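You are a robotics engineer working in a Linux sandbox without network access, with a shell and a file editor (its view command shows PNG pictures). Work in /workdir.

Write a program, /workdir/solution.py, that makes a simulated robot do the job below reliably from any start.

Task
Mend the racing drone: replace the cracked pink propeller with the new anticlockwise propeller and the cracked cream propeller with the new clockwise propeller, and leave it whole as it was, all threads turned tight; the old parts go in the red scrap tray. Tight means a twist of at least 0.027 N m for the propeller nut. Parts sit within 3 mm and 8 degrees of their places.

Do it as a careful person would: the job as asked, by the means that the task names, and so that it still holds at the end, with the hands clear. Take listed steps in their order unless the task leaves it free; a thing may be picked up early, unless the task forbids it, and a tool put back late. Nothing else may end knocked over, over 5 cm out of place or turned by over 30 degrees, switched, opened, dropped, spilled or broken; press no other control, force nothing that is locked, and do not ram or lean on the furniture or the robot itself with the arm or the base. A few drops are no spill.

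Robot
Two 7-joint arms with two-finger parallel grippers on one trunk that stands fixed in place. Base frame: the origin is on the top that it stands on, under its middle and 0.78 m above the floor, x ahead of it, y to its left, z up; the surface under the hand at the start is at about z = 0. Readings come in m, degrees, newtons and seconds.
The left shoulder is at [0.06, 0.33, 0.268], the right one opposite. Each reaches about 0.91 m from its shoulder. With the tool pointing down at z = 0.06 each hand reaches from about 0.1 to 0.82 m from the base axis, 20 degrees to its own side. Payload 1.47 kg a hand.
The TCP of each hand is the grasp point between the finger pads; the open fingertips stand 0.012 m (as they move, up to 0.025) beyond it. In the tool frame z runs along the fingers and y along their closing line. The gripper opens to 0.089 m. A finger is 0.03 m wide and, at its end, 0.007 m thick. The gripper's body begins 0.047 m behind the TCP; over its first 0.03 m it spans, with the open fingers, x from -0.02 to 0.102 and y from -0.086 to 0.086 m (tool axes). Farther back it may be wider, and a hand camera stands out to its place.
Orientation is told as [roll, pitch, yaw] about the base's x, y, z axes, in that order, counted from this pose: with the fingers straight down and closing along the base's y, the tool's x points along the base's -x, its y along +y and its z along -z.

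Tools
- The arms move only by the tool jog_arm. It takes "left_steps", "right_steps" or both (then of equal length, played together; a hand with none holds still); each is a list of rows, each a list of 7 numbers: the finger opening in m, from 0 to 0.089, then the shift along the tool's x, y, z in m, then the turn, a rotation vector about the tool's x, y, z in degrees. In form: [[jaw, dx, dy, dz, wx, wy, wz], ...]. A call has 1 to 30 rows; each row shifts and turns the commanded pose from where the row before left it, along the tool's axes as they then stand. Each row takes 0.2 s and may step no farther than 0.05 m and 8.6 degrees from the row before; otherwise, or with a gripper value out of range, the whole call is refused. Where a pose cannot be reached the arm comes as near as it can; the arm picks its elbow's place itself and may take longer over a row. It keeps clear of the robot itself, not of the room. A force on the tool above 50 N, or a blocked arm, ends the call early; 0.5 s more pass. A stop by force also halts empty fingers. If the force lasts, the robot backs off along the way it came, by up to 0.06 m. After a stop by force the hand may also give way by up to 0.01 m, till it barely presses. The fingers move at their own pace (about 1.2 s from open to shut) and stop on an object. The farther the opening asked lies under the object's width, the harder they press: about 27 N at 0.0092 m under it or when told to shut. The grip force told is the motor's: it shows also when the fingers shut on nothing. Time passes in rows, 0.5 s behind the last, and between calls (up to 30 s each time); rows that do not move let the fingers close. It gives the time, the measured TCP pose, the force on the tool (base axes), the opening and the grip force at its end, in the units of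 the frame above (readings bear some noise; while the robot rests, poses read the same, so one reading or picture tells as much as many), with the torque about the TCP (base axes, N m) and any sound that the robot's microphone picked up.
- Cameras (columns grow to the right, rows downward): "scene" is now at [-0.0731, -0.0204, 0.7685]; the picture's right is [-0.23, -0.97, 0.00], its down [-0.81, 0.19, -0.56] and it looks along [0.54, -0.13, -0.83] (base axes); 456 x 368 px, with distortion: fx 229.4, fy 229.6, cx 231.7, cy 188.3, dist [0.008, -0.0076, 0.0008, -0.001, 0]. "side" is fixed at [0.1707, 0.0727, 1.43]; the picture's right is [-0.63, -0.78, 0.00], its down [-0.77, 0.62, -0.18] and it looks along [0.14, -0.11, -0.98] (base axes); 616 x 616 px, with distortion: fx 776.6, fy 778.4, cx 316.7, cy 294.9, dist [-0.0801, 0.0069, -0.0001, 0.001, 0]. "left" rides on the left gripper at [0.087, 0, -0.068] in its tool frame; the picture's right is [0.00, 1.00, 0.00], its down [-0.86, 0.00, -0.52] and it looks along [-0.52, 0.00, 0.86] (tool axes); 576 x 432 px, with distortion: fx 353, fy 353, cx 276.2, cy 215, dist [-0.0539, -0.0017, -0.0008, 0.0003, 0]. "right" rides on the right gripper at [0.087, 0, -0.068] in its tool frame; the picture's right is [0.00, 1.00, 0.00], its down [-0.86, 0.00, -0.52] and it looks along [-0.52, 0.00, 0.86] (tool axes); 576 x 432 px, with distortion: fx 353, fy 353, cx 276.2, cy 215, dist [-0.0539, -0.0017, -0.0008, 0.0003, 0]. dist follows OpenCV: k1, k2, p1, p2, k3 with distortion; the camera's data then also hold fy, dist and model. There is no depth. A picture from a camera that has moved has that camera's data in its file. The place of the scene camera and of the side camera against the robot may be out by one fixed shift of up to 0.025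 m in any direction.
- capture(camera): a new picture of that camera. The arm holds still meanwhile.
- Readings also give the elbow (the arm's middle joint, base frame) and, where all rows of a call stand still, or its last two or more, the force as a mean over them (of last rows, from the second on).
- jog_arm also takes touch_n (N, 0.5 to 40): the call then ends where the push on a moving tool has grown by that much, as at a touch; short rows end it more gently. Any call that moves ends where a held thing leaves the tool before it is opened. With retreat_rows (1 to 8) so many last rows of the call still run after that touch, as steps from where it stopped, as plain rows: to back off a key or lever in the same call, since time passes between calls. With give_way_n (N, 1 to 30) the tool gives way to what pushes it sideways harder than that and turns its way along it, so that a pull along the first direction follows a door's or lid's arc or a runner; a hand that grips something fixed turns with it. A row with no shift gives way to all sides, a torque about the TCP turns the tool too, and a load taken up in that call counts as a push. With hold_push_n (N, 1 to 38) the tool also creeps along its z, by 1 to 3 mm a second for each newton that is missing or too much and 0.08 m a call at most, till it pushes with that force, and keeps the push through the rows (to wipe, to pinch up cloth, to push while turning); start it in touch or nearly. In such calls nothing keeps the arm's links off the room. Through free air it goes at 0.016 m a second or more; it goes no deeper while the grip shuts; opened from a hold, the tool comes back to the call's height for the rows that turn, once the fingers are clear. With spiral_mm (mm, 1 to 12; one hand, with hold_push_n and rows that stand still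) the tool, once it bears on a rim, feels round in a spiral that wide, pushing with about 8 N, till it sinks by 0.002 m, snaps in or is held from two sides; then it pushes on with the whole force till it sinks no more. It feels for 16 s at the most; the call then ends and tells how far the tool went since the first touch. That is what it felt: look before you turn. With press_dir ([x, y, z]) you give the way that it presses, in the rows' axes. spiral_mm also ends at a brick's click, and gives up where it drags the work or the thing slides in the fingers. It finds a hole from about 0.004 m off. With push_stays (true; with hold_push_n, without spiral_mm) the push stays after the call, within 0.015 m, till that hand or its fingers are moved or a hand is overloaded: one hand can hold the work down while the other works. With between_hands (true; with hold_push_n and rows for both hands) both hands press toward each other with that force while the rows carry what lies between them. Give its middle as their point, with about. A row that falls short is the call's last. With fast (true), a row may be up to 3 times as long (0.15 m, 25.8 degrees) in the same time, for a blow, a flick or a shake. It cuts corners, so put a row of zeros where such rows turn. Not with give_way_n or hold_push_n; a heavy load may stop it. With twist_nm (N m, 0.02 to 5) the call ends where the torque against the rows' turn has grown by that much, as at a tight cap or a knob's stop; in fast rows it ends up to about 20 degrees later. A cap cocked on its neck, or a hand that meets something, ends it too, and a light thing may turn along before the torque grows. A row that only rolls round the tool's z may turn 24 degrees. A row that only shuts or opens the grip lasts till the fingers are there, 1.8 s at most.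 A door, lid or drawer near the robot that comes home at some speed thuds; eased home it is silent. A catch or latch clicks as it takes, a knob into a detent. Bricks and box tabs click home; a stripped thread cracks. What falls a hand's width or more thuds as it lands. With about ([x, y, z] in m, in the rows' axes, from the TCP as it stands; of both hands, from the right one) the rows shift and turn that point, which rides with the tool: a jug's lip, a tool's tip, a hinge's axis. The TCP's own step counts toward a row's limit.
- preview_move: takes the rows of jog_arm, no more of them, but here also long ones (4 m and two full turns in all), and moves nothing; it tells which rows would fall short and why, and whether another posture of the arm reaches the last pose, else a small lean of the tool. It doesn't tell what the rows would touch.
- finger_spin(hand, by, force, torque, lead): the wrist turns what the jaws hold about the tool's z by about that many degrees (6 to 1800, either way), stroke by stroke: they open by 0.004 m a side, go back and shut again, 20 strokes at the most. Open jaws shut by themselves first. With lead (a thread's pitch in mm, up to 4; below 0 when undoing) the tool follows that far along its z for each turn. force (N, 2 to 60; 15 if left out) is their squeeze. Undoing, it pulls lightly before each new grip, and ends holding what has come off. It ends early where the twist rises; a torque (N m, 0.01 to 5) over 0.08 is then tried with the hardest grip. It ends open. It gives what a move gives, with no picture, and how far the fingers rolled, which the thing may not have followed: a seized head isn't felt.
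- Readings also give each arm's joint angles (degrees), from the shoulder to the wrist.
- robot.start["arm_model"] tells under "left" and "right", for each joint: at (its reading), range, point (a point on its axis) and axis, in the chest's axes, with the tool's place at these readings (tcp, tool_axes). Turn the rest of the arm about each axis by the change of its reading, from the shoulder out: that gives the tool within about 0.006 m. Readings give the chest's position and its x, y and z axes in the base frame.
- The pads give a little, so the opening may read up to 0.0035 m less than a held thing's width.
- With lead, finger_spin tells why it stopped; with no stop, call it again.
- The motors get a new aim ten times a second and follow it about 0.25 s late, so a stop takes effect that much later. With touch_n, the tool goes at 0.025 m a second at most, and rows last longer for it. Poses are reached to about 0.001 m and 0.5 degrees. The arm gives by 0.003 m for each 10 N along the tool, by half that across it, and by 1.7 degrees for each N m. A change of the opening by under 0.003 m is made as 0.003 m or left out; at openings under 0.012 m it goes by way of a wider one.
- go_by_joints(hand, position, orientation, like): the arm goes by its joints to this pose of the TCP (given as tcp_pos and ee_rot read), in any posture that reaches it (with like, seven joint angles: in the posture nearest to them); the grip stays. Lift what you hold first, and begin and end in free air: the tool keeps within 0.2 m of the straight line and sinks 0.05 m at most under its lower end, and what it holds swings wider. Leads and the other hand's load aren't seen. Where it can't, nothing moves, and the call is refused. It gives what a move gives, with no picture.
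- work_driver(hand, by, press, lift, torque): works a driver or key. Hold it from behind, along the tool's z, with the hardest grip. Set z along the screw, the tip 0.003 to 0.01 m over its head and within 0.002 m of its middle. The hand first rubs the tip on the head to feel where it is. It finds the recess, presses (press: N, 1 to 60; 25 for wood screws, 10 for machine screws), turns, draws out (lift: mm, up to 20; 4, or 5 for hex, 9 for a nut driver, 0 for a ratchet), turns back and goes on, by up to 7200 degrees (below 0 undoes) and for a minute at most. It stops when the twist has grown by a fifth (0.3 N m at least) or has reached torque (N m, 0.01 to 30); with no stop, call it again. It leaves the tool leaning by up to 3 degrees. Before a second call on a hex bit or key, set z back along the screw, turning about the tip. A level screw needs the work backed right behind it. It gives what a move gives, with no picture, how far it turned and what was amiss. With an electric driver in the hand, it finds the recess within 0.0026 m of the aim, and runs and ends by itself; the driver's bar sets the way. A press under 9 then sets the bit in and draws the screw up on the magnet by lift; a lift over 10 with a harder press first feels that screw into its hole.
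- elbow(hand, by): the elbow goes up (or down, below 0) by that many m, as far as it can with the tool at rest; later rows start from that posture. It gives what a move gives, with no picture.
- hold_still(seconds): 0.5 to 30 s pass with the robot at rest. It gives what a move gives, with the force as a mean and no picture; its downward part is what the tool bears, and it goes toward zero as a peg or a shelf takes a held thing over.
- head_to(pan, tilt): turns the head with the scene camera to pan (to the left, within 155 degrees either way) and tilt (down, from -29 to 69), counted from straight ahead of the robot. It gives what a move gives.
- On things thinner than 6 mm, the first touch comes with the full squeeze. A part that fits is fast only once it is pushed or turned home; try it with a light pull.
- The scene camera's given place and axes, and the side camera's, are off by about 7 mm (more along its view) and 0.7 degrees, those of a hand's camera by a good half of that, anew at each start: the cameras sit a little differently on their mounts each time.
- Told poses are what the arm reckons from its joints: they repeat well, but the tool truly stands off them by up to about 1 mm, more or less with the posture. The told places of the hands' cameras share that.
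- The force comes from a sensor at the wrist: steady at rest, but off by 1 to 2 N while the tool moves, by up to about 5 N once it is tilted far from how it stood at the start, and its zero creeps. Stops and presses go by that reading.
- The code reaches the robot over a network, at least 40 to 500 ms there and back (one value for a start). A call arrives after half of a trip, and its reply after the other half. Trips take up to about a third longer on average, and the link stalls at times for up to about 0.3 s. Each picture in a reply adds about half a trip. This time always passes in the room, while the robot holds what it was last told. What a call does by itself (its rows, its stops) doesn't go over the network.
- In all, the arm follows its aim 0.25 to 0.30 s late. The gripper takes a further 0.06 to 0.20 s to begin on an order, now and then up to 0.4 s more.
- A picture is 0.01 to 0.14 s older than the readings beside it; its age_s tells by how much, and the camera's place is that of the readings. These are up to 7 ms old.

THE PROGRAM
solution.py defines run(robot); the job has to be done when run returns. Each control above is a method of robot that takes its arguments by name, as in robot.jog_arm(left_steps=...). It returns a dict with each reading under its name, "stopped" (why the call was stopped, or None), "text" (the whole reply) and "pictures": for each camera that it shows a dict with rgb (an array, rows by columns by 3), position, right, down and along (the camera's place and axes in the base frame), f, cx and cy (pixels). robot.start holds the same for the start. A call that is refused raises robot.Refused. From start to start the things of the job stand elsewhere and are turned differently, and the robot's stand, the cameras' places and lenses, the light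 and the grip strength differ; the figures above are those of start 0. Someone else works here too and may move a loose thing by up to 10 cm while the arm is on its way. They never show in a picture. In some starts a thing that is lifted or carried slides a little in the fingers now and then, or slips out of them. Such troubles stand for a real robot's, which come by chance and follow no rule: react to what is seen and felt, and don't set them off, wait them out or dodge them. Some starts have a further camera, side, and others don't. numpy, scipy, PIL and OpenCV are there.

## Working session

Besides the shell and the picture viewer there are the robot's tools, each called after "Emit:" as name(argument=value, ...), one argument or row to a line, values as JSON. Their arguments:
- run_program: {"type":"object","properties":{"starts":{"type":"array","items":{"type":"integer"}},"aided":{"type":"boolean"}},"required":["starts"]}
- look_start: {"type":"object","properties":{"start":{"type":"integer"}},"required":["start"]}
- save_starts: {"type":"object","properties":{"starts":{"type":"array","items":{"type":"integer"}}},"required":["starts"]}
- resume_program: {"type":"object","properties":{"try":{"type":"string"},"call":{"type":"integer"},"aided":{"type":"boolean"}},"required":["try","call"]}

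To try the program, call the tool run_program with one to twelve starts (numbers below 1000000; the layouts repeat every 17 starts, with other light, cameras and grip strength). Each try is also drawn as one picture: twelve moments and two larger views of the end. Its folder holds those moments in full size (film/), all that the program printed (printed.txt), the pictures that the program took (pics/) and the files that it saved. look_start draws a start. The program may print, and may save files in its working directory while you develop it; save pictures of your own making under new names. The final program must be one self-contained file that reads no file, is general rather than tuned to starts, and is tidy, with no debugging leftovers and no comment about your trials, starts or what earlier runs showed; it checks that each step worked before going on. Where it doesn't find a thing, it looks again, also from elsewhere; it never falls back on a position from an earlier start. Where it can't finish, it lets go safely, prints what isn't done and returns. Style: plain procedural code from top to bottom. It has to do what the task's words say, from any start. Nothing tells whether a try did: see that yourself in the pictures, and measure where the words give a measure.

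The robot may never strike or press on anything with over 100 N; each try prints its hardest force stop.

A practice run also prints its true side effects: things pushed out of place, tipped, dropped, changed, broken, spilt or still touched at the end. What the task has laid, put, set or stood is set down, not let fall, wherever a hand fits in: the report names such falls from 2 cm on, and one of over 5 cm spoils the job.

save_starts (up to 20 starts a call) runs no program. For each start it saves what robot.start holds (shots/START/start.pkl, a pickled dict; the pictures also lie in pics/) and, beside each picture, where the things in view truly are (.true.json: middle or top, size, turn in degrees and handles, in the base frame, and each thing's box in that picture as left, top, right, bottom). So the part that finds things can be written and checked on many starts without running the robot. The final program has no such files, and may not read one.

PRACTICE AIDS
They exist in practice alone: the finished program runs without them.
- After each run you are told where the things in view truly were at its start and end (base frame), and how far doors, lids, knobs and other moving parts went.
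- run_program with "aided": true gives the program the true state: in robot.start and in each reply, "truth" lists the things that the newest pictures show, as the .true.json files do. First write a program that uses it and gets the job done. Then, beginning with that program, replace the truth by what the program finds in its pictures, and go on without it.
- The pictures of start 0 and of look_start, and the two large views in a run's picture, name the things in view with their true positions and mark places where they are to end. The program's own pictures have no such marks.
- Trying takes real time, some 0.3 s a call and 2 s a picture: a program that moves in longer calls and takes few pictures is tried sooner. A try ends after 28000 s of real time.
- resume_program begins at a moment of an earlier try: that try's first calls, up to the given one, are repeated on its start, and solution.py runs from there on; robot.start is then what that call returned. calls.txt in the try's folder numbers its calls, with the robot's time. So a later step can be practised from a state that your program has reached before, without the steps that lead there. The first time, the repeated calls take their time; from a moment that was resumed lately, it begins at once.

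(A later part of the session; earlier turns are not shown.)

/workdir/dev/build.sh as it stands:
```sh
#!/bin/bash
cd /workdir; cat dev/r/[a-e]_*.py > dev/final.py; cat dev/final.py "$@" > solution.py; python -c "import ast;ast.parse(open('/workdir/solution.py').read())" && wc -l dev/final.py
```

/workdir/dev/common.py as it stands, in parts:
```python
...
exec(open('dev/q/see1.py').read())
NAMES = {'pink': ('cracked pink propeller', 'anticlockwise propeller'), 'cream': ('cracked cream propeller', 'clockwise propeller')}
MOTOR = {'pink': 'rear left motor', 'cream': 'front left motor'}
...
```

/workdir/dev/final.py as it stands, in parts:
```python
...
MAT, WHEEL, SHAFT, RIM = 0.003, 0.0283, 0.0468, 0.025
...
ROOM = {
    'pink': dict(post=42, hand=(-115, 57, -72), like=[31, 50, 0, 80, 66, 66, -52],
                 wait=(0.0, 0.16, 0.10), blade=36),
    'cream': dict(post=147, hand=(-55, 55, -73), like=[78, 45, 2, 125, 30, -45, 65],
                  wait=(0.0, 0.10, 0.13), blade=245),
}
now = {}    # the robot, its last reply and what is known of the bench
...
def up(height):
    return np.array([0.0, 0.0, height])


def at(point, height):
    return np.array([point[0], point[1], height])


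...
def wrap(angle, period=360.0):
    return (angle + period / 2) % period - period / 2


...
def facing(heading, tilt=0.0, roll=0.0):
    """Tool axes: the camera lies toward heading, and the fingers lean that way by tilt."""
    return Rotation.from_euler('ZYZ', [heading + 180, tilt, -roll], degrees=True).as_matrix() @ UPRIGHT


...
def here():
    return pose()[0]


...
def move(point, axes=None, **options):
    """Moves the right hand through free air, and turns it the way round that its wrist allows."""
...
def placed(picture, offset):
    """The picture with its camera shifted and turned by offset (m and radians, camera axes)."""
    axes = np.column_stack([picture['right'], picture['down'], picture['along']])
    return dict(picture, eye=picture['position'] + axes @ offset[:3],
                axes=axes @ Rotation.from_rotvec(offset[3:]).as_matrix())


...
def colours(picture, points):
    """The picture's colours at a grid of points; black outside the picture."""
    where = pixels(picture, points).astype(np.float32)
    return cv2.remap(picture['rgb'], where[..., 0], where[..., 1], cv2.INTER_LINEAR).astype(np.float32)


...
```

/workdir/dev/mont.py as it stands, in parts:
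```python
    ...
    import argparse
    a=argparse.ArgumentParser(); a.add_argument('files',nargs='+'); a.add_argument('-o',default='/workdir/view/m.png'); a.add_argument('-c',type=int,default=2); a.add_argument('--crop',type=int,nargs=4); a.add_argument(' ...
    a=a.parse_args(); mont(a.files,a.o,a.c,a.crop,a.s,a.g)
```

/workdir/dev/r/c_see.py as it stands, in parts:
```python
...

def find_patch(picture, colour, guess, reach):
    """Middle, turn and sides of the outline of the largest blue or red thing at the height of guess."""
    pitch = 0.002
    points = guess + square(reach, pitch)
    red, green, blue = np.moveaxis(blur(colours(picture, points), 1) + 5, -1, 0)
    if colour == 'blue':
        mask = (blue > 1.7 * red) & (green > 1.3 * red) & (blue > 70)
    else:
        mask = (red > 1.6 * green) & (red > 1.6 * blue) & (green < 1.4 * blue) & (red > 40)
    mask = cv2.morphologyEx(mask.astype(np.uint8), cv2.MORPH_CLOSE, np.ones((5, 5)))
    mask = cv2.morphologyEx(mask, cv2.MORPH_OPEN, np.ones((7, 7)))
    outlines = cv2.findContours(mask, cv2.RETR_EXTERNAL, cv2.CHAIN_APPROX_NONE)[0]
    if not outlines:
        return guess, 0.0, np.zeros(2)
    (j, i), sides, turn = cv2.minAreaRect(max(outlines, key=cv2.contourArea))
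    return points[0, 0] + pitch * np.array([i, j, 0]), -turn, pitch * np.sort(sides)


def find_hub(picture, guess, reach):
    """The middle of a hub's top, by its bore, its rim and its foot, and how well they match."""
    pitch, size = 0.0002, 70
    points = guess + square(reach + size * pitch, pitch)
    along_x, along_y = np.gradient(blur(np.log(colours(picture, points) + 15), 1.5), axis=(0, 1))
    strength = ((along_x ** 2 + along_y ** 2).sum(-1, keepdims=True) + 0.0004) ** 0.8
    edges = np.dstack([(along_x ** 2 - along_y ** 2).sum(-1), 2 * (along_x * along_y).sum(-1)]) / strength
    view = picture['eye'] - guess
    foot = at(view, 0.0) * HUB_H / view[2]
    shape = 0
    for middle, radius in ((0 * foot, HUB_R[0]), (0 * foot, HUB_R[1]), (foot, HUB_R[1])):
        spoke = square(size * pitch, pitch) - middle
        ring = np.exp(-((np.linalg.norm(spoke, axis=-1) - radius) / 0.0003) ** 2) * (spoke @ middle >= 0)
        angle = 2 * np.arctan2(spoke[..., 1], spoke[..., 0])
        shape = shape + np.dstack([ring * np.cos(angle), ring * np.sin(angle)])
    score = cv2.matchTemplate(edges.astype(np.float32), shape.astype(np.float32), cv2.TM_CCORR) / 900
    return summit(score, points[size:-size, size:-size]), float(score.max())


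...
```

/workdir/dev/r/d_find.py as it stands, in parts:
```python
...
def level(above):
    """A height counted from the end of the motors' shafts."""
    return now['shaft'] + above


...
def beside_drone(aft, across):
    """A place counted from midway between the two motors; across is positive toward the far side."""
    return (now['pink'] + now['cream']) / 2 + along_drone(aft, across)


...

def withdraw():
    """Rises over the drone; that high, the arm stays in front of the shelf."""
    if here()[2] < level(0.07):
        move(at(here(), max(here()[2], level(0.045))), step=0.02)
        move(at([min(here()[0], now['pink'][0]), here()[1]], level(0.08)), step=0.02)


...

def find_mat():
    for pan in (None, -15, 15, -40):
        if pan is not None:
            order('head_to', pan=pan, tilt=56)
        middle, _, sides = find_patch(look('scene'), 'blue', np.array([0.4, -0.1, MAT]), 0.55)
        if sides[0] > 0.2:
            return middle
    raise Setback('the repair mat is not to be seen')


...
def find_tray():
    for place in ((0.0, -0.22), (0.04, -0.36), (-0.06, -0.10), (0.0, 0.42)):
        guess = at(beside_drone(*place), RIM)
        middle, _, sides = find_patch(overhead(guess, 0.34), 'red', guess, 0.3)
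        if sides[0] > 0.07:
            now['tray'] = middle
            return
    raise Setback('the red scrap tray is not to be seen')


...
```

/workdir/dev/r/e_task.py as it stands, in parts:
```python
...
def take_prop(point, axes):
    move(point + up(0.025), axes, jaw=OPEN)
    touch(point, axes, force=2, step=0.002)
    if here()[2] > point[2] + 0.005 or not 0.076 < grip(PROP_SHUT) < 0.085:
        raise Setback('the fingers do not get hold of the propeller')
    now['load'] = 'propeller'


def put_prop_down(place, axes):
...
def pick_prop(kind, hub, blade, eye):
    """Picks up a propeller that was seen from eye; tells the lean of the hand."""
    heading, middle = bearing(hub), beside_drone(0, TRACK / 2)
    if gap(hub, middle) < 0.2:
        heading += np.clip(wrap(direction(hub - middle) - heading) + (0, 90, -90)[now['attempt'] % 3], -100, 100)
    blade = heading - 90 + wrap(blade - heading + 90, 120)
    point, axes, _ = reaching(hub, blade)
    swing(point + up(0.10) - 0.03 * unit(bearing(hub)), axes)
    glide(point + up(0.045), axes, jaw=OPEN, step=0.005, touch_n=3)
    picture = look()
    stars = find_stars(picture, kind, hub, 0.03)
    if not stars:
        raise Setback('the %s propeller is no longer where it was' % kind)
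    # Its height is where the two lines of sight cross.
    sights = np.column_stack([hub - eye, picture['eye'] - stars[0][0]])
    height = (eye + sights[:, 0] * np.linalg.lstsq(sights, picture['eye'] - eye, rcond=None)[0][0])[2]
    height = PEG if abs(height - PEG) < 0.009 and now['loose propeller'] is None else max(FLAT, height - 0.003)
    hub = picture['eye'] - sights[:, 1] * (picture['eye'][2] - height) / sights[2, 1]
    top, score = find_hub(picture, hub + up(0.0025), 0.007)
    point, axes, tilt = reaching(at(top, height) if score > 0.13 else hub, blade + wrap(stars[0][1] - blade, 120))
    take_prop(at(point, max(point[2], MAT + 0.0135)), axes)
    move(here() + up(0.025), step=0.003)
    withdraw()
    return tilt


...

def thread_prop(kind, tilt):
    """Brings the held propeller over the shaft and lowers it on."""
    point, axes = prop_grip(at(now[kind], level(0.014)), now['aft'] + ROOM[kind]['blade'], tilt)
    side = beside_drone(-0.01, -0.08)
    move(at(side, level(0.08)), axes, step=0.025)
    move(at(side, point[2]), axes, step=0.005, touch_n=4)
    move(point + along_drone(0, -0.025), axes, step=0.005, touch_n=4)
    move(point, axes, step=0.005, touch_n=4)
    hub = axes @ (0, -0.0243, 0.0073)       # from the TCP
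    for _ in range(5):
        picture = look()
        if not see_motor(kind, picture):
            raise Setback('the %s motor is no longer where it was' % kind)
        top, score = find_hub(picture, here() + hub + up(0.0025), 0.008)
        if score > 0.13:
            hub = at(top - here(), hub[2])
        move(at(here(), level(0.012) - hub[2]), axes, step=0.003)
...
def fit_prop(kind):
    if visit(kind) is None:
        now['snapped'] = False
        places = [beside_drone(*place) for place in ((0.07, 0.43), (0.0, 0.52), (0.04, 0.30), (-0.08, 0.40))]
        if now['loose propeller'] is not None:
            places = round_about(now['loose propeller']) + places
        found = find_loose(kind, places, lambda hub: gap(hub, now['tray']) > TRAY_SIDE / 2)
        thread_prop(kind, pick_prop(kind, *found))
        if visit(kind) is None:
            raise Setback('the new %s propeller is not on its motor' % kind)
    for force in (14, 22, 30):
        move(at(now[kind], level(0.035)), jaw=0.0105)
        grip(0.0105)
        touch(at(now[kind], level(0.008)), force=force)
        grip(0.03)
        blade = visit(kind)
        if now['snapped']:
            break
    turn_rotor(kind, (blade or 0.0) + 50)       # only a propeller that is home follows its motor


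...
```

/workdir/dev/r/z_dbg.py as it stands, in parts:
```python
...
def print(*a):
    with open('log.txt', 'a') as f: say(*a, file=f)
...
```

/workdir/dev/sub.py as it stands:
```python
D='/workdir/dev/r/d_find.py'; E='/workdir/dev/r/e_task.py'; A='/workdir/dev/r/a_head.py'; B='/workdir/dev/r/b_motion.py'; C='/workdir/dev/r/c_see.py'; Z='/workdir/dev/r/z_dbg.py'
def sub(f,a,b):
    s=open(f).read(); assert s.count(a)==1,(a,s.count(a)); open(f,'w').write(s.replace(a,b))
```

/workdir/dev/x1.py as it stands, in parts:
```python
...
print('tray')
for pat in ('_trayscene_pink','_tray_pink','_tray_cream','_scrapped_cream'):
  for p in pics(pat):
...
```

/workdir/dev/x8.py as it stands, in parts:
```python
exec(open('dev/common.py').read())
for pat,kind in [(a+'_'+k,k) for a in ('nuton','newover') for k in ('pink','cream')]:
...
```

```bash
cd /workdir && ls runs/039_start126/*.pkl | sed 's/.*\///' | tr '\n' ' '; cat dev/mont.py | head -50; cat > dev/h.py <<'EOF'
import glob, pickle, sys, time
src=''.join(open(f).read() for f in sorted(glob.glob('/workdir/dev/r/[a-e]_*.py')))
exec(src)
np.set_printoptions(linewidth=250,suppress=True,precision=4)
def load(f):
    p=pickle.load(open(f,'rb')); q=placed(p,p['mount'] if 'find_mat' not in f else np.zeros(6)); q['name']=f.split('runs/')[-1][:-4]; return q
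def pics(pat):
    for f in sorted(glob.glob('/workdir/runs/'+pat+'.pkl')): yield load(f)
def truth(p,word): return [t for t in p.get('truth') or [] if word in t['name']]
def show(p,g,label=None):
    im=colours(p,g).astype(np.uint8).transpose(1,0,2)[::-1,:,::-1].copy()
    cv2.putText(im,label or p['name'][-22:],(2,10),0,0.35,(0,255,255),1)
    return im
def sheet(ims,cols=4,out='/workdir/view/m.png',s=1):
    h=max(i.shape[0] for i in ims); w=max(i.shape[1] for i in ims); rows=-(-len(ims)//cols)
    M=np.zeros((rows*h,cols*w,3),np.uint8)
    for k,i in enumerate(ims): M[k//cols*h:k//cols*h+i.shape[0],k%cols*w:k%cols*w+i.shape[1]]=i
    cv2.imwrite(out,cv2.resize(M,None,fx=s,fy=s,interpolation=cv2.INTER_AREA if s<1 else cv2.INTER_CUBIC))
def raw(p):
    im=p['rgb'][...,::-1].copy(); cv2.putText(im,p['name'][-28:],(2,14),0,0.5,(0,255,255),1); return im
EOF
python - <<'EOF'
exec(open('/workdir/dev/h.py').read())
P=[p for p in pics('039_*/*_scrap_prop')]
print([p['name'] for p in P])
sheet([raw(p) for p in P[:3]+P[-12:-9]],3,s=0.7)
EOF
```

```text
001_find_mat.pkl 002_find_drone.pkl 003_calibrate.pkl 004_calibrate.pkl 005_calibrate.pkl 006_calibrate.pkl 007_calibrate.pkl 008_calibrate.pkl 009_calibrate.pkl 010_calibrate.pkl 011_visit.pkl 012_visit.pkl 013_visit.pkl 014_find_tray.pkl 015_visit.pkl 016_pull_prop.pkl 017_scrap_prop.pkl 018_scrap_prop.pkl 019_visit.pkl 020_find_loose.pkl 021_pick_prop.pkl 022_thread_prop.pkl 023_visit.pkl 024_visit.pkl 025_visit.pkl 026_visit.pkl 027_visit.pkl 028_visit.pkl 029_see_nut.pkl 030_see_nut.pkl 031_see_nut.pkl 032_start_nut.pkl 033_start_nut.pkl 034_visit.pkl 035_visit.pkl 036_visit.pkl 037_visit.pkl 038_find_tray.pkl 039_visit.pkl 040_pull_prop.pkl 041_scrap_prop.pkl 042_scrap_prop.pkl 043_scrap_prop.pkl 044_scrap_prop.pkl 045_find_tray.pkl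 046_visit.pkl 047_find_loose.pkl 048_pick_prop.pkl 049_scrap_prop.pkl 050_scrap_prop.pkl 051_scrap_prop.pkl 052_scrap_prop.pkl 053_find_tray.pkl 054_visit.pkl 055_find_loose.pkl 056_pick_prop.pkl 057_scrap_prop.pkl 058_scrap_prop.pkl 059_scrap_prop.pkl 060_scrap_prop.pkl 061_find_tray.pkl 062_visit.pkl 063_find_loose.pkl 064_pick_prop.pkl 065_find_tray.pkl 066_visit.pkl 067_find_loose.pkl 068_pick_prop.pkl 069_scrap_prop.pkl 070_scrap_prop.pkl 071_scrap_prop.pkl 072_scrap_prop.pkl 073_run.pkl import sys, cv2, numpy as np, pickle
def load(f):
    if f.endswith('.pkl'): return pickle.load(open(f,'rb'))['rgb'][:,:,::-1].copy()
    return cv2.imread(f)
def mont(files, out, cols=2, crop=None, scale=1.0, gamma=1.0):
    ims=[]
    for f in files:
        im=load(f) if isinstance(f,str) else f
        if crop: im=im[crop[1]:crop[3],crop[0]:crop[2]]
        im=cv2.resize(im,None,fx=scale,fy=scale,interpolation=cv2.INTER_CUBIC)
        if gamma!=1: im=(255*(im/255.)**gamma).astype(np.uint8)
        if isinstance(f,str): cv2.putText(im,f.split('/')[-1][:-4],(4,16),0,0.5,(0,255,255),1)
        ims.append(im)
    H=max(i.shape[0] for i in ims); W=max(i.shape[1] for i in ims)
    ims=[cv2.copyMakeBorder(i,0,H-i.shape[0],0,W-i.shape[1],0) for i in ims]
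    while len(ims)%cols: ims.append(ims[0]*0)
    cv2.imwrite(out,np.vstack([np.hstack(ims[i:i+cols]) for i in range(0,len(ims),cols)]))
if __name__=='__main__':
    import argparse
    a=argparse.ArgumentParser(); a.add_argument('files',nargs='+'); a.add_argument('-o',default='/workdir/view/m.png'); a.add_argument('-c',type=int,default=2); a.add_argument('--crop',type=int,nargs=4); a.add_argument('-s',type=float,default=1); a.add_argument('-g',type=float,default=1)
    a=a.parse_args(); mont(a.files,a.o,a.c,a.crop,a.s,a.g)
['039_start123/017_scrap_prop', '039_start123/018_scrap_prop', '039_start123/042_scrap_prop', '039_start123/043_scrap_prop', '039_start123/044_scrap_prop', '039_start123/045_scrap_prop', '039_start123/058_scrap_prop', '039_start123/059_scrap_prop', '039_start123/060_scrap_prop', '039_start123/061_scrap_prop', '039_start123/066_scrap_prop', '039_start123/067_scrap_prop', '039_start123/068_scrap_prop', '039_start123/069_scrap_prop', '039_start126/017_scrap_prop', '039_start126/018_scrap_prop', '039_start126/041_scrap_prop', '039_start126/042_scrap_prop', '039_start126/043_scrap_prop', '039_start126/044_scrap_prop', '039_start126/049_scrap_prop', '039_start126/050_scrap_prop', '039_start126/051_scrap_prop', '039_start126/052_scrap_prop', '039_start126/057_scrap_prop', '039_start126/058_scrap_prop', '039_start126/059_scrap_prop', '039_start126/060_scrap_prop', '039_start126/069_scrap_prop', '039_start126/070_scrap_prop', '039_start126/071_scrap_prop', '039_start126/072_scrap_prop']
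```

View /workdir/view/m.png

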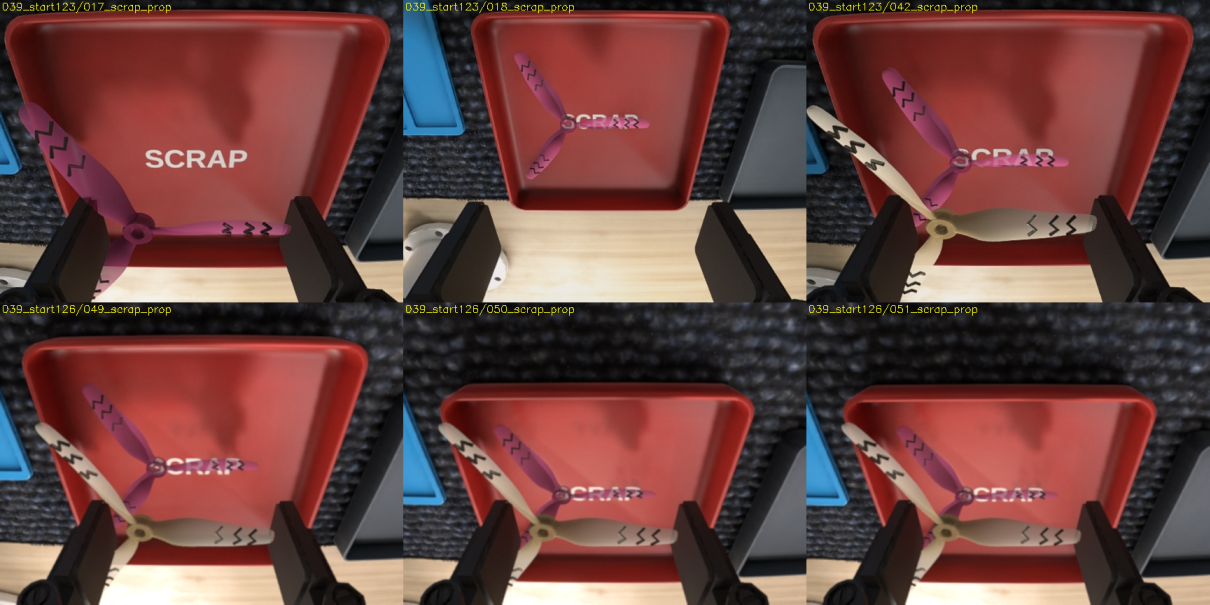

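```bash
cd /workdir && python - <<'EOF'
exec(open('dev/sub.py').read())
sub(C,"""    mask = cv2.morphologyEx(mask, cv2.MORPH_OPEN, np.ones((7, 7)))
    outlines""","""    mask = cv2.morphologyEx(mask, cv2.MORPH_OPEN, np.ones((5, 5)))
    mask = cv2.morphologyEx(mask, cv2.MORPH_CLOSE, np.ones((15, 15)))
    outlines""")
EOF
python - <<'EOF'
exec(open('/workdir/dev/h.py').read())
for pat in ('039_*/*_scrap_prop','039_*/*_find_tray'):
  for p in pics(pat):
    t=truth(p,'red scrap tray')
    g=at(t[0]['centre'],0.025) if t else np.array([.3,-.5,.025])
    m=find_patch(p,'red',g,0.2)
    print(p['name'],np.round((m[0]-g)*1e3),round(wrap(m[1]-t[0]['yaw'],90)) if t else '',np.round(m[2],3))
EOF
cat > dev/x2.py <<'EOF'
exec(open('dev/common.py').read())
s=open('dev/r/c_see.py').read(); exec(s[s.index('def find_patch'):s.index('def find_hub')])
rows=[]
for p in pics('_scene'):
    m=find_patch(p,'blue',np.array([0.4,-0.1,0.003]),0.55); t=truth(p,'cracked cream propeller')
    print(p['name'],np.round(m[0],3),round(m[1]),np.round(m[2],3), np.round(m[0]-t[0]['centre'],3) if t else '')
for pat in ('_tray_pink','_tray_cream','_scrapped_cream'):
  for p in pics(pat):
    t=truth(p,'red scrap tray')
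    g=at(t[0]['centre'],0.025) if t else np.array([.3,-.5,.025])
    m=find_patch(p,'red',g,0.25)
    print(p['name'],np.round((m[0]-g)*1e3),round(wrap(m[1]-t[0]['yaw'],90)) if t else '',np.round(m[2],3))
EOF
python dev/x2.py
```

```text
rt0/001_scene [ 0.444 -0.159  0.003] -90 [0.308 0.45 ] [ 0.098  0.069 -0.032]
103/001_scene [ 0.444 -0.263  0.003] 0 [0.317 0.455] [ 0.098  0.065 -0.032]
106/001_scene [ 0.375 -0.167  0.003] 0 [0.309 0.451] [ 0.079  0.061 -0.032]
109/001_scene [ 0.435 -0.212  0.003] -90 [0.314 0.46 ] [ 0.089  0.066 -0.032]
113/001_scene [ 0.446 -0.229  0.003] -90 [0.315 0.453] [ 0.1    0.049 -0.032]
119/001_scene [ 0.425 -0.158  0.003] -90 [0.306 0.448] [ 0.079  0.07  -0.032]
120/001_scene [ 0.431 -0.285  0.003] -90 [0.31 0.45] [ 0.085  0.043 -0.032]
121/001_scene [ 0.435 -0.178  0.003] -90 [0.318 0.46 ] [ 0.089  0.05  -0.032]
122/001_scene [ 0.375 -0.207  0.003] -90 [0.31 0.45] [ 0.079  0.071 -0.032]
123/001_scene [ 0.37  -0.143  0.003] -90 [0.305 0.449] [ 0.074  0.085 -0.032]
124/001_scene [ 0.409 -0.152  0.003] -90 [0.31  0.448] [ 0.063  0.076 -0.032]
125/001_scene [ 0.433 -0.268  0.003] 0 [0.316 0.456] [ 0.087  0.06  -0.032]
126/001_scene [ 0.434 -0.205  0.003] -90 [0.312 0.45 ] [ 0.088  0.073 -0.032]
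127/001_scene [ 0.387 -0.094  0.003] -1 [0.31  0.451] [ 0.091  0.084 -0.032]
129/001_scene [ 0.432 -0.162  0.003] -90 [0.312 0.448] [ 0.086  0.066 -0.032]
rt0/018_tray_pink [ 2. -0.  0.] 1 [0.161 0.162]
119/018_tray_pink [ 2. -1.  0.] 0 [0.16  0.162]
120/018_tray_pink [3. 0. 0.] 0 [0.158 0.16 ]
121/018_tray_pink [ 2. -1.  0.] 0 [0.16  0.162]
122/018_tray_pink [ 1. -1.  0.] 0 [0.158 0.162]
123/018_tray_pink [0. 1. 0.] 0 [0.16  0.162]
124/018_tray_pink [1. 0. 0.] 0 [0.158 0.16 ]
125/018_tray_pink [-0. -1.  0.] 0 [0.158 0.16 ]
126/018_tray_pink [2. 0. 0.] 0 [0.16 0.16]
127/018_tray_pink [ 1. -0.  0.] 0 [0.16  0.162]
129/018_tray_pink [ 4. -0.  0.] 0 [0.16 0.16]
119/042_tray_cream [2. 0. 0.] 0 [0.16 0.16]
120/042_tray_cream [3. 0. 0.] 0 [0.158 0.16 ]
121/042_tray_cream [ 2. -1.  0.] 0 [0.16  0.162]
123/042_tray_cream [0. 2. 0.] 0 [0.16 0.16]
124/042_tray_cream [ 1. -1.  0.] 0 [0.158 0.158]
125/044_tray_cream [-0. -1.  0.] 0 [0.158 0.16 ]
126/042_tray_cream [2. 0. 0.] 0 [0.16 0.16]
127/046_tray_cream [ 2. -0.  0.] 0 [0.16 0.16]
119/043_scrapped_cream [ 2. -2.  0.] 0 [0.16 0.16]
120/043_scrapped_cream [3. 0. 0.] 0 [0.158 0.16 ]
121/043_scrapped_cream [ 2. -1.  0.] 0 [0.16  0.162]
123/043_scrapped_cream [0. 0. 0.] 0 [0.16 0.16]
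124/043_scrapped_cream [1. 0. 0.] 0 [0.158 0.16 ]
125/045_scrapped_cream [1. 0. 0.] 0 [0.158 0.16 ]
126/043_scrapped_cream [2. 0. 0.] 0 [0.16 0.16]
127/047_scrapped_cream [0. 1. 0.] 0 [0.16  0.162]Traceback (most recent call last):
  File "<stdin>", line 5, in <module>
KeyError: 'centre'
```

```bash
cd /workdir && python - <<'EOF'
exec(open('/workdir/dev/h.py').read())
for pat in ('039_*/*_scrap_prop','039_*/*_find_tray'):
  for p in pics(pat):
    t=[x for x in truth(p,'red scrap tray') if 'centre' in x]
    g=at(t[0]['centre'],0.025) if t else np.array([.3,-.5,.025])
    m=find_patch(p,'red',g,0.2)
    print(p['name'],np.round((m[0]-g)*1e3),round(wrap(m[1]-t[0]['yaw'],90)) if t else '',np.round(m[2],3))
EOF
grep -n "jog_arm" runs/039_start123/calls.txt | sed -n 30,40p | cut -c1-300; sed -n 40,50p runs/039_start126/calls.txt | cut -c1-250;
```

```text
039_start123/017_scrap_prop [ 0. -0.  0.] 0 [0.16 0.16]
039_start123/018_scrap_prop [ 0. -0.  0.] 0 [0.16 0.16]
039_start123/042_scrap_prop [ 0. -0.  0.] 0 [0.16 0.16]
039_start123/043_scrap_prop [ 2. -0.  0.] 0 [0.16  0.164]
039_start123/044_scrap_prop [ 2. -0.  0.] 0 [0.16  0.164]
039_start123/045_scrap_prop [ 2. -0.  0.] 0 [0.16  0.164]
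039_start123/058_scrap_prop [0. 1. 0.] 0 [0.158 0.16 ]
039_start123/059_scrap_prop [2. 1. 0.] 0 [0.158 0.164]
039_start123/060_scrap_prop [ 2. -0.  0.] 0 [0.16  0.164]
039_start123/061_scrap_prop [2. 1. 0.] 0 [0.158 0.164]
039_start123/066_scrap_prop [0. 1. 0.] 0 [0.158 0.16 ]
039_start123/067_scrap_prop [1. 1. 0.] 0 [0.158 0.162]
039_start123/068_scrap_prop [1. 1. 0.] 0 [0.158 0.162]
039_start123/069_scrap_prop [ 2. -0.  0.] 0 [0.16  0.164]
039_start126/017_scrap_prop [ 2. -0.  0.] 0 [0.16 0.16]
039_start126/018_scrap_prop [ 2. -0.  0.] 0 [0.16 0.16]
039_start126/041_scrap_prop [ 2. -0.  0.] 0 [0.16 0.16]
039_start126/042_scrap_prop [ 5. -0.  0.] 0 [0.16  0.162]
039_start126/043_scrap_prop [ 3. -0.  0.] 0 [0.16  0.162]
039_start126/044_scrap_prop [ 4. -0.  0.] 0 [0.16 0.16]
039_start126/049_scrap_prop [ 2. -0.  0.] 0 [0.16 0.16]
039_start126/050_scrap_prop [ 3. -0.  0.] 0 [0.16  0.162]
039_start126/051_scrap_prop [ 3. -0.  0.] 0 [0.16  0.162]
039_start126/052_scrap_prop [ 3. -0.  0.] 0 [0.16  0.162]
039_start126/057_scrap_prop [ 2. -0.  0.] 0 [0.16 0.16]
039_start126/058_scrap_prop [ 3. -0.  0.] 0 [0.16  0.162]
039_start126/059_scrap_prop [ 3. -0.  0.] 0 [0.16  0.162]
039_start126/060_scrap_prop [ 3. -0.  0.] 0 [0.16  0.162]
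039_start126/069_scrap_prop [ 2. -0.  0.] 0 [0.16 0.16]
039_start126/070_scrap_prop [ 4. -0.  0.] 0 [0.16  0.164]
039_start126/071_scrap_prop [ 3. -0.  0.] 0 [0.16  0.162]
039_start126/072_scrap_prop [ 4. -0.  0.] 0 [0.16 0.16]
039_start123/014_find_tray [-1.  1.  0.] 0 [0.162 0.162]
039_start123/039_find_tray [-1.  1.  0.] 0 [0.162 0.162]
039_start123/046_find_tray [-1.  1.  0.] 0 [0.162 0.162]
039_start123/050_find_tray [-1.  1.  0.] 0 [0.162 0.162]
039_start123/054_find_tray [-1.  1.  0.] 0 [0.162 0.162]
039_start123/062_find_tray [-1.  1.  0.] 0 [0.162 0.162]
039_start126/014_find_tray [2. 1. 0.] 0 [0.16  0.162]
039_start126/038_find_tray [2. 1. 0.] 0 [0.16  0.162]
039_start126/045_find_tray [2. 1. 0.] 0 [0.16  0.162]
039_start126/053_find_tray [2. 1. 0.] 0 [0.16  0.162]
039_start126/061_find_tray [2. 1. 0.] 0 [0.16  0.162]
039_start126/065_find_tray [2. 1. 0.] 0 [0.16  0.162]
55:55 166.0 s jog_arm
56:56 175.1 s jog_arm
57:57 184.1 s jog_arm
58:58 192.9 s jog_arm
59:59 202.0 s jog_arm
60:60 210.9 s jog_arm
61:61 215.2 s jog_arm
63:63 217.7 s jog_arm
65:65 220.4 s jog_arm
66:66 222.2 s jog_arm
67:67 223.7 s jog_arm
40 70.1 s jog_arm
41 73.2 s jog_arm
42 75.2 s jog_arm
43 81.6 s jog_arm
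44 89.0 s jog_arm
45 98.5 s jog_arm
46 107.5 s jog_arm
47 117.6 s jog_arm
48 127.7 s jog_arm
49 137.0 s jog_arm
50 146.5 s jog_arm
```

```bash
cd /workdir && python - <<'EOF'
exec(open('dev/sub.py').read())
sub(E,'''    """Picks up a propeller that was seen from eye; tells the lean of the hand."""''','''    """Picks up a propeller that was seen from eye; tells the hand's lean and the hub's depth in it."""''')
sub(E,'''    take_prop(at(point, max(point[2], MAT + 0.0135)), axes)
    move(here() + up(0.025), step=0.003)
    withdraw()
    return tilt
''','''    take_prop(at(point, max(point[2], MAT + 0.019)), axes)
    deep = 0.007 + here()[2] - point[2]
    move(here() + up(0.025), step=0.003)
    withdraw()
    return tilt, deep
''')
sub(E,'''def thread_prop(kind, tilt):''','''def thread_prop(kind, tilt, deep):''')
sub(E,'''now['aft'] + ROOM[kind]['blade'], tilt)
    side''','''now['aft'] + ROOM[kind]['blade'], tilt, deep)
    side''')
sub(E,'''    hub = axes @ (0, -0.0243, 0.0073)       # from the TCP''','''    hub = axes @ (0, -0.0243, deep)         # from the TCP''')
sub(E,'''thread_prop(kind, pick_prop(kind, *found))''','''thread_prop(kind, *pick_prop(kind, *found))''')
sub(E,'''            withdraw()
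            move(at(beside_drone(0.03, -0.125), level(0.08)), facing(-60), step=0.025)
            put_prop_down(beside_drone(0.03, -0.125), facing(-60))''','''            place, axes = beside_drone(0.06, -0.125), facing(now['aft'] - 90)
            withdraw()
            move(at(place, level(0.08)), axes, step=0.025)
            put_prop_down(place, axes)''')
EOF
dev/build.sh dev/r/z_dbg.py; cut -c1-215 runs/039_start123/log.txt | grep -v "see_motor True" | sed -n 17,32p
```

```text
1042 dev/final.py
   touch True t280 c95 [0.246, -0.5045, 0.0198] h0 w0.0809 F[-0.9, 0.3, 0.6] T0.01
== fit_prop (pink) t283 c98 [0.2448, -0.5034, 0.1262] h0 w0.0888 F[-0.3, 0.1, -0.2] T0.00
   find_loose ([0.4158, 0.2666, 0.024], 10.37, [0.4062, 0.199, 0.3528]) ['anticlockwise  [0.429, 0.264, 0.024] y-87.0 t0']
   find_hub ([0.4177, 0.2686, 0.0265], 0.2766) guess [0.4172, 0.2673, 0.0265] ['anticlockwise  [0.429, 0.264, 0.024] y-87.0 t0']
   touch False t306 c110 [0.4421, 0.2725, 0.0312] h100 w0.0888 F[-0.5, 0.1, 0.0] T0.01
   take_prop  t308 c111 [0.4421, 0.2727, 0.0317] h100 w0.0809 F[-0.5, 0.1, 0.5] T0.00
   find_hub ([0.4203, -0.2293, 0.0624], 0.2952) guess [0.421, -0.2297, 0.0624] ['anticlockwise  [0.432, -0.229, 0.06] y-60.0 t1']
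   touch True t336 c122 [0.4443, -0.223, 0.0588] h128 w0.0809 F[-0.3, 0.2, 0.4] T0.01
   feel_round  t342 c123 [0.4462, -0.2233, 0.0588] h128 w0.0809 F[-0.1, -0.1, 0.8] T0.02
   find_hub ([0.4262, -0.2386, 0.0532], 0.2928) guess [0.4264, -0.2379, 0.0532] ['anticlockwise  [0.438, -0.237, 0.052] y-60.0 t1']
   touch True t348 c127 [0.4431, -0.2193, 0.0587] h128 w0.0809 F[-0.2, 0.3, 0.9] T0.01
   feel_round  t355 c128 [0.4441, -0.2202, 0.0512] h128 w0.0809 F[-2.9, -0.7, 1.4] T-0.02
   touch True t358 c129 [0.445, -0.2195, 0.0441] h128 w0.0809 F[-0.7, 0.0, 2.1] T0.01
    !! t379 c139 [0.4257, -0.234, 0.0631] h-80 w0.0103 F[-1.2, 0.0, 3.3] T0.01 jog_arm stopped in row 27 (right hand): the force on the tool changed by as much as was asked; the ['heard: snap']
   touch True t379 c139 [0.4257, -0.234, 0.0631] h-80 w0.0103 F[-1.2, 0.0, 3.3] T0.01
   touch False t387 c146 [0.4246, -0.2341, 0.0653] h-105 w0.0235 F[-0.1, 0.4, 0.2] T0.01
```

```bash
cd /workdir && cut -c1-260 runs/039_start123/log.txt | sed -n 1,48p
```

```text
== survey (None) t2 c1 [0.3912, -0.5074, 0.2958] h-180 w0.0888 F[0.0, 0.1, 0.1] T0.00
   find_drone  ([0.4231, -0.237, 0.0], [0.2861, -0.2422, 0.0], 2.178)
   calibrate  [0.0001, 0.001, 0.0047, 0.0017, -0.0026, -0.0031]
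== remove_nut (pink) t32 c22 [0.2608, -0.1769, 0.1969] h-69 w0.0300 F[-0.1, 0.1, -0.1] T0.02
   see_motor True #11 [0.4216, -0.2331] ['propeller nut [0.423, -0.234, 0.041] y-90.0 t0', 'cracked pink p [0.433, -0.238, 0.035] y-90.0 t0', 'rear left moto [0.423, -0.234, 0.022] yNone tNone']
   touch True t43 c28 [0.4218, -0.2331, 0.0708] h-81 w0.0000 F[-0.7, 0.3, 0.7] T0.01
   feel_top 0.0467 t44 c29 [0.4212, -0.2329, 0.0807] h-81 w0.0000 F[-0.8, -0.4, -0.1] T0.00
   see_motor True #12 [0.4219, -0.2334] ['propeller nut [0.423, -0.234, 0.041] y-90.0 t0', 'cracked pink p [0.433, -0.238, 0.035] y-90.0 t0', 'rear left moto [0.423, -0.234, 0.022] yNone tNone']
   touch False t49 c33 [0.4216, -0.2339, 0.0647] h-69 w0.0240 F[-0.3, -0.1, 0.0] T0.02
   see_motor True #13 [0.4209, -0.2338] ['propeller nut [0.422, -0.234, 0.041] y-112.0 t0', 'cracked pink p [0.43, -0.242, 0.035] y-112.0 t0', 'rear left moto [0.422, -0.234, 0.022] yNone tNone']
   turn_rotor True t54 c38 [0.4209, -0.2335, 0.0903] h-80 w0.0300 F[-0.4, 0.1, -0.2] T0.00
   block  t62 c41 [0.4211, -0.2335, 0.0901] h-80 w0.0300 F[-0.5, 0.0, -0.1] T0.00
   touch True t227 c68 [0.3609, -0.3, 0.0282] h-59 w0.0079 F[-0.7, 0.0, -0.1] T0.01
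   park_nut  t230 c70 [0.3606, -0.3002, 0.0761] h-59 w0.0235 F[-0.6, -0.2, -0.1] T0.00
== scrap_prop (pink) t236 c73 [0.3608, -0.3002, 0.076] h-59 w0.0235 F[-0.7, -0.1, 0.0] T0.00
   find_tray  [0.2436, -0.5041, 0.025]
   see_motor True #15 [0.4196, -0.2331] ['cracked pink p [0.432, -0.236, 0.035] y-74.0 t0', 'rear left moto [0.421, -0.234, 0.022] yNone tNone']
   see_motor True #16 [0.4204, -0.2332] ['cracked pink p [0.432, -0.236, 0.035] y-74.0 t0', 'rear left moto [0.421, -0.234, 0.022] yNone tNone']
   touch False t261 c86 [0.4436, -0.2228, 0.0451] h114 w0.0888 F[-0.5, 0.0, 0.1] T0.02
   take_prop  t262 c87 [0.4431, -0.2232, 0.045] h114 w0.0809 F[-1.9, -0.4, 0.9] T0.00
    !! t267 c89 [0.4404, -0.2173, 0.0697] h128 w0.0809 F[-0.8, -0.3, 0.3] T0.00 jog_arm  ['heard: pop']
   touch True t280 c95 [0.246, -0.5045, 0.0198] h0 w0.0809 F[-0.9, 0.3, 0.6] T0.01
== fit_prop (pink) t283 c98 [0.2448, -0.5034, 0.1262] h0 w0.0888 F[-0.3, 0.1, -0.2] T0.00
   see_motor True #19 [0.4212, -0.2303] ['rear left moto [0.423, -0.234, 0.027] yNone tNone']
   find_loose ([0.4158, 0.2666, 0.024], 10.37, [0.4062, 0.199, 0.3528]) ['anticlockwise  [0.429, 0.264, 0.024] y-87.0 t0']
   find_hub ([0.4177, 0.2686, 0.0265], 0.2766) guess [0.4172, 0.2673, 0.0265] ['anticlockwise  [0.429, 0.264, 0.024] y-87.0 t0']
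   touch False t306 c110 [0.4421, 0.2725, 0.0312] h100 w0.0888 F[-0.5, 0.1, 0.0] T0.01
   take_prop  t308 c111 [0.4421, 0.2727, 0.0317] h100 w0.0809 F[-0.5, 0.1, 0.5] T0.00
   see_motor True #22 [0.424, -0.2378] ['anticlockwise  [0.432, -0.229, 0.06] y-60.0 t1', 'rear left moto [0.423, -0.234, 0.027] yNone tNone']
   find_hub ([0.4203, -0.2293, 0.0624], 0.2952) guess [0.421, -0.2297, 0.0624] ['anticlockwise  [0.432, -0.229, 0.06] y-60.0 t1']
   touch True t336 c122 [0.4443, -0.223, 0.0588] h128 w0.0809 F[-0.3, 0.2, 0.4] T0.01
   feel_round  t342 c123 [0.4462, -0.2233, 0.0588] h128 w0.0809 F[-0.1, -0.1, 0.8] T0.02
   see_motor True #23 [0.4227, -0.2345] ['anticlockwise  [0.438, -0.237, 0.052] y-60.0 t1', 'rear left moto [0.424, -0.235, 0.023] yNone tNone']
   find_hub ([0.4262, -0.2386, 0.0532], 0.2928) guess [0.4264, -0.2379, 0.0532] ['anticlockwise  [0.438, -0.237, 0.052] y-60.0 t1']
   touch True t348 c127 [0.4431, -0.2193, 0.0587] h128 w0.0809 F[-0.2, 0.3, 0.9] T0.01
   feel_round  t355 c128 [0.4441, -0.2202, 0.0512] h128 w0.0809 F[-2.9, -0.7, 1.4] T-0.02
   touch True t358 c129 [0.445, -0.2195, 0.0441] h128 w0.0809 F[-0.7, 0.0, 2.1] T0.01
   see_motor True #24 [0.4247, -0.2341] ['anticlockwise  [0.437, -0.234, 0.036] y-61.0 t0', 'rear left moto [0.426, -0.235, 0.022] yNone tNone']
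    !! t379 c139 [0.4257, -0.234, 0.0631] h-80 w0.0103 F[-1.2, 0.0, 3.3] T0.01 jog_arm stopped in row 27 (right hand): the force on the tool changed by as much as was asked; the ['heard: snap']
   touch True t379 c139 [0.4257, -0.234, 0.0631] h-80 w0.0103 F[-1.2, 0.0, 3.3] T0.01
   see_motor True #25 [0.425, -0.2341] ['anticlockwise  [0.437, -0.234, 0.035] y-61.0 t0', 'rear left moto [0.426, -0.235, 0.022] yNone tNone']
   see_motor True #26 [0.4247, -0.234] ['anticlockwise  [0.437, -0.234, 0.035] y-61.0 t0', 'rear left moto [0.426, -0.235, 0.022] yNone tNone']
   touch False t387 c146 [0.4246, -0.2341, 0.0653] h-105 w0.0235 F[-0.1, 0.4, 0.2] T0.01
   see_motor True #27 [0.4235, -0.2344] ['anticlockwise  [0.431, -0.226, 0.035] y-11.0 t0', 'rear left moto [0.425, -0.235, 0.022] yNone tNone']
   turn_rotor False t394 c151 [0.4252, -0.2336, 0.0898] h-80 w0.0300 F[-0.6, 0.5, 0.4] T0.00
== fit_nut (pink) t394 c151 [0.4252, -0.2336, 0.0898] h-80 w0.0300 F[-0.6, 0.5, 0.4] T0.00
   see_motor True #28 [0.4233, -0.2342] ['anticlockwise  [0.431, -0.226, 0.035] y-11.0 t0', 'rear left moto [0.425, -0.235, 0.022] yNone tNone']
   touch False t399 c155 [0.4229, -0.234, 0.0656] h-89 w0.0240 F[-0.3, 0.4, 0.3] T0.01
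```

```bash
cd /workdir && grep "see_motor" runs/039_start126/log.txt | cut -c1-260 | sed -n 4,10p; python - <<'EOF'
exec(open('/workdir/dev/h.py').read())
for s in ('123','126'):
  for n in ('015','016','019','022','023','024'):
    for p in pics('039_start%s/%s_*'%(s,n)):
        print(p['name'],[(t['name'][:18],t.get('centre'),t.get('size'),t.get('tilt')) for t in p['truth'] if 'motor' in t['name'] or t['name'] in('racing drone',)])
P=[load(f) for f in sorted(glob.glob('/workdir/runs/039_start123/*.pkl')) if f.split('/')[-1][:3] in ('015','016','019','022','023','024')]
sheet([raw(p) for p in P],3,s=0.9)
EOF
```

```text
   see_motor True #15 [0.4709, -0.2829] ['cracked pink p [0.482, -0.285, 0.035] y-74.0 t0', 'rear left moto [0.471, -0.284, 0.022] yNone tNone']
   see_motor True #16 [0.4707, -0.2831] ['cracked pink p [0.482, -0.285, 0.035] y-74.0 t0', 'rear left moto [0.471, -0.284, 0.022] yNone tNone']
   see_motor True #19 [0.4706, -0.2827] ['rear left moto [0.472, -0.283, 0.022] yNone tNone']
   see_motor True #22 [0.4711, -0.2832] ['anticlockwise  [0.482, -0.281, 0.06] y-60.0 t1', 'rear left moto [0.472, -0.283, 0.022] yNone tNone']
   see_motor True #23 [0.4705, -0.2827] ['anticlockwise  [0.482, -0.282, 0.036] y-61.0 t0', 'rear left moto [0.472, -0.283, 0.022] yNone tNone']
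   see_motor True #24 [0.4707, -0.2825] ['anticlockwise  [0.483, -0.283, 0.035] y-65.0 t0', 'rear left moto [0.472, -0.283, 0.022] yNone tNone']
   see_motor True #25 [0.4707, -0.2825] ['anticlockwise  [0.483, -0.283, 0.035] y-65.0 t0', 'rear left moto [0.472, -0.283, 0.022] yNone tNone']
039_start123/015_visit [('rear left motor', [0.421, -0.234, 0.022], None, None), ('racing drone', [0.352, -0.146, 0.047], [0.225, 0.18, 0.088], 0), ('front left motor', [0.287, -0.237, 0.022], None, None)]
039_start123/016_pull_prop [('rear left motor', [0.421, -0.234, 0.022], None, None), ('racing drone', [0.352, -0.146, 0.047], [0.225, 0.18, 0.088], 0), ('front left motor', [0.287, -0.237, 0.022], None, None)]
039_start123/019_visit [('rear left motor', [0.423, -0.234, 0.027], None, None), ('racing drone', [0.352, -0.147, 0.05], [0.225, 0.18, 0.088], 2), ('front left motor', [0.289, -0.238, 0.023], None, None)]
039_start123/022_thread_prop [('rear left motor', [0.423, -0.234, 0.027], None, None), ('racing drone', [0.352, -0.147, 0.05], [0.225, 0.18, 0.088], 2), ('front left motor', [0.289, -0.238, 0.023], None, None)]
039_start123/023_thread_prop [('rear left motor', [0.424, -0.235, 0.023], None, None), ('racing drone', [0.354, -0.148, 0.05], [0.225, 0.18, 0.088], 2), ('front left motor', [0.29, -0.238, 0.023], None, None)]
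039_start123/024_visit [('rear left motor', [0.426, -0.235, 0.022], None, None), ('racing drone', [0.355, -0.149, 0.047], [0.225, 0.18, 0.088], 0), ('front left motor', [0.292, -0.241, 0.022], None, None)]
039_start126/015_visit [('rear left motor', [0.471, -0.284, 0.022], None, None), ('racing drone', [0.402, -0.196, 0.047], [0.225, 0.18, 0.088], 0), ('front left motor', [0.337, -0.286, 0.022], None, None), ('rear right motor', [0.471, -0.106, 0.022], None, None)]
039_start126/016_pull_prop [('rear left motor', [0.471, -0.284, 0.022], None, None), ('racing drone', [0.402, -0.196, 0.047], [0.225, 0.18, 0.088], 0), ('front left motor', [0.337, -0.286, 0.022], None, None), ('rear right motor', [0.471, -0.106, 0.022], None, None)]
039_start126/019_visit [('rear left motor', [0.472, -0.283, 0.022], None, None), ('racing drone', [0.402, -0.196, 0.047], [0.225, 0.18, 0.088], 0), ('front left motor', [0.338, -0.286, 0.022], None, None), ('rear right motor', [0.471, -0.105, 0.022], None, None)]
039_start126/022_thread_prop [('rear left motor', [0.472, -0.283, 0.022], None, None), ('racing drone', [0.402, -0.196, 0.047], [0.225, 0.18, 0.088], 0), ('front left motor', [0.338, -0.286, 0.022], None, None), ('rear right motor', [0.471, -0.105, 0.022], None, None)]
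039_start126/023_visit [('rear left motor', [0.472, -0.283, 0.022], None, None), ('racing drone', [0.402, -0.196, 0.047], [0.225, 0.18, 0.088], 0), ('front left motor', [0.338, -0.286, 0.022], None, None), ('rear right motor', [0.471, -0.105, 0.022], None, None)]
039_start126/024_visit [('rear left motor', [0.472, -0.283, 0.022], None, None), ('racing drone', [0.402, -0.196, 0.047], [0.225, 0.18, 0.088], 0), ('front left motor', [0.338, -0.286, 0.022], None, None), ('rear right motor', [0.471, -0.105, 0.022], None, None)]
```

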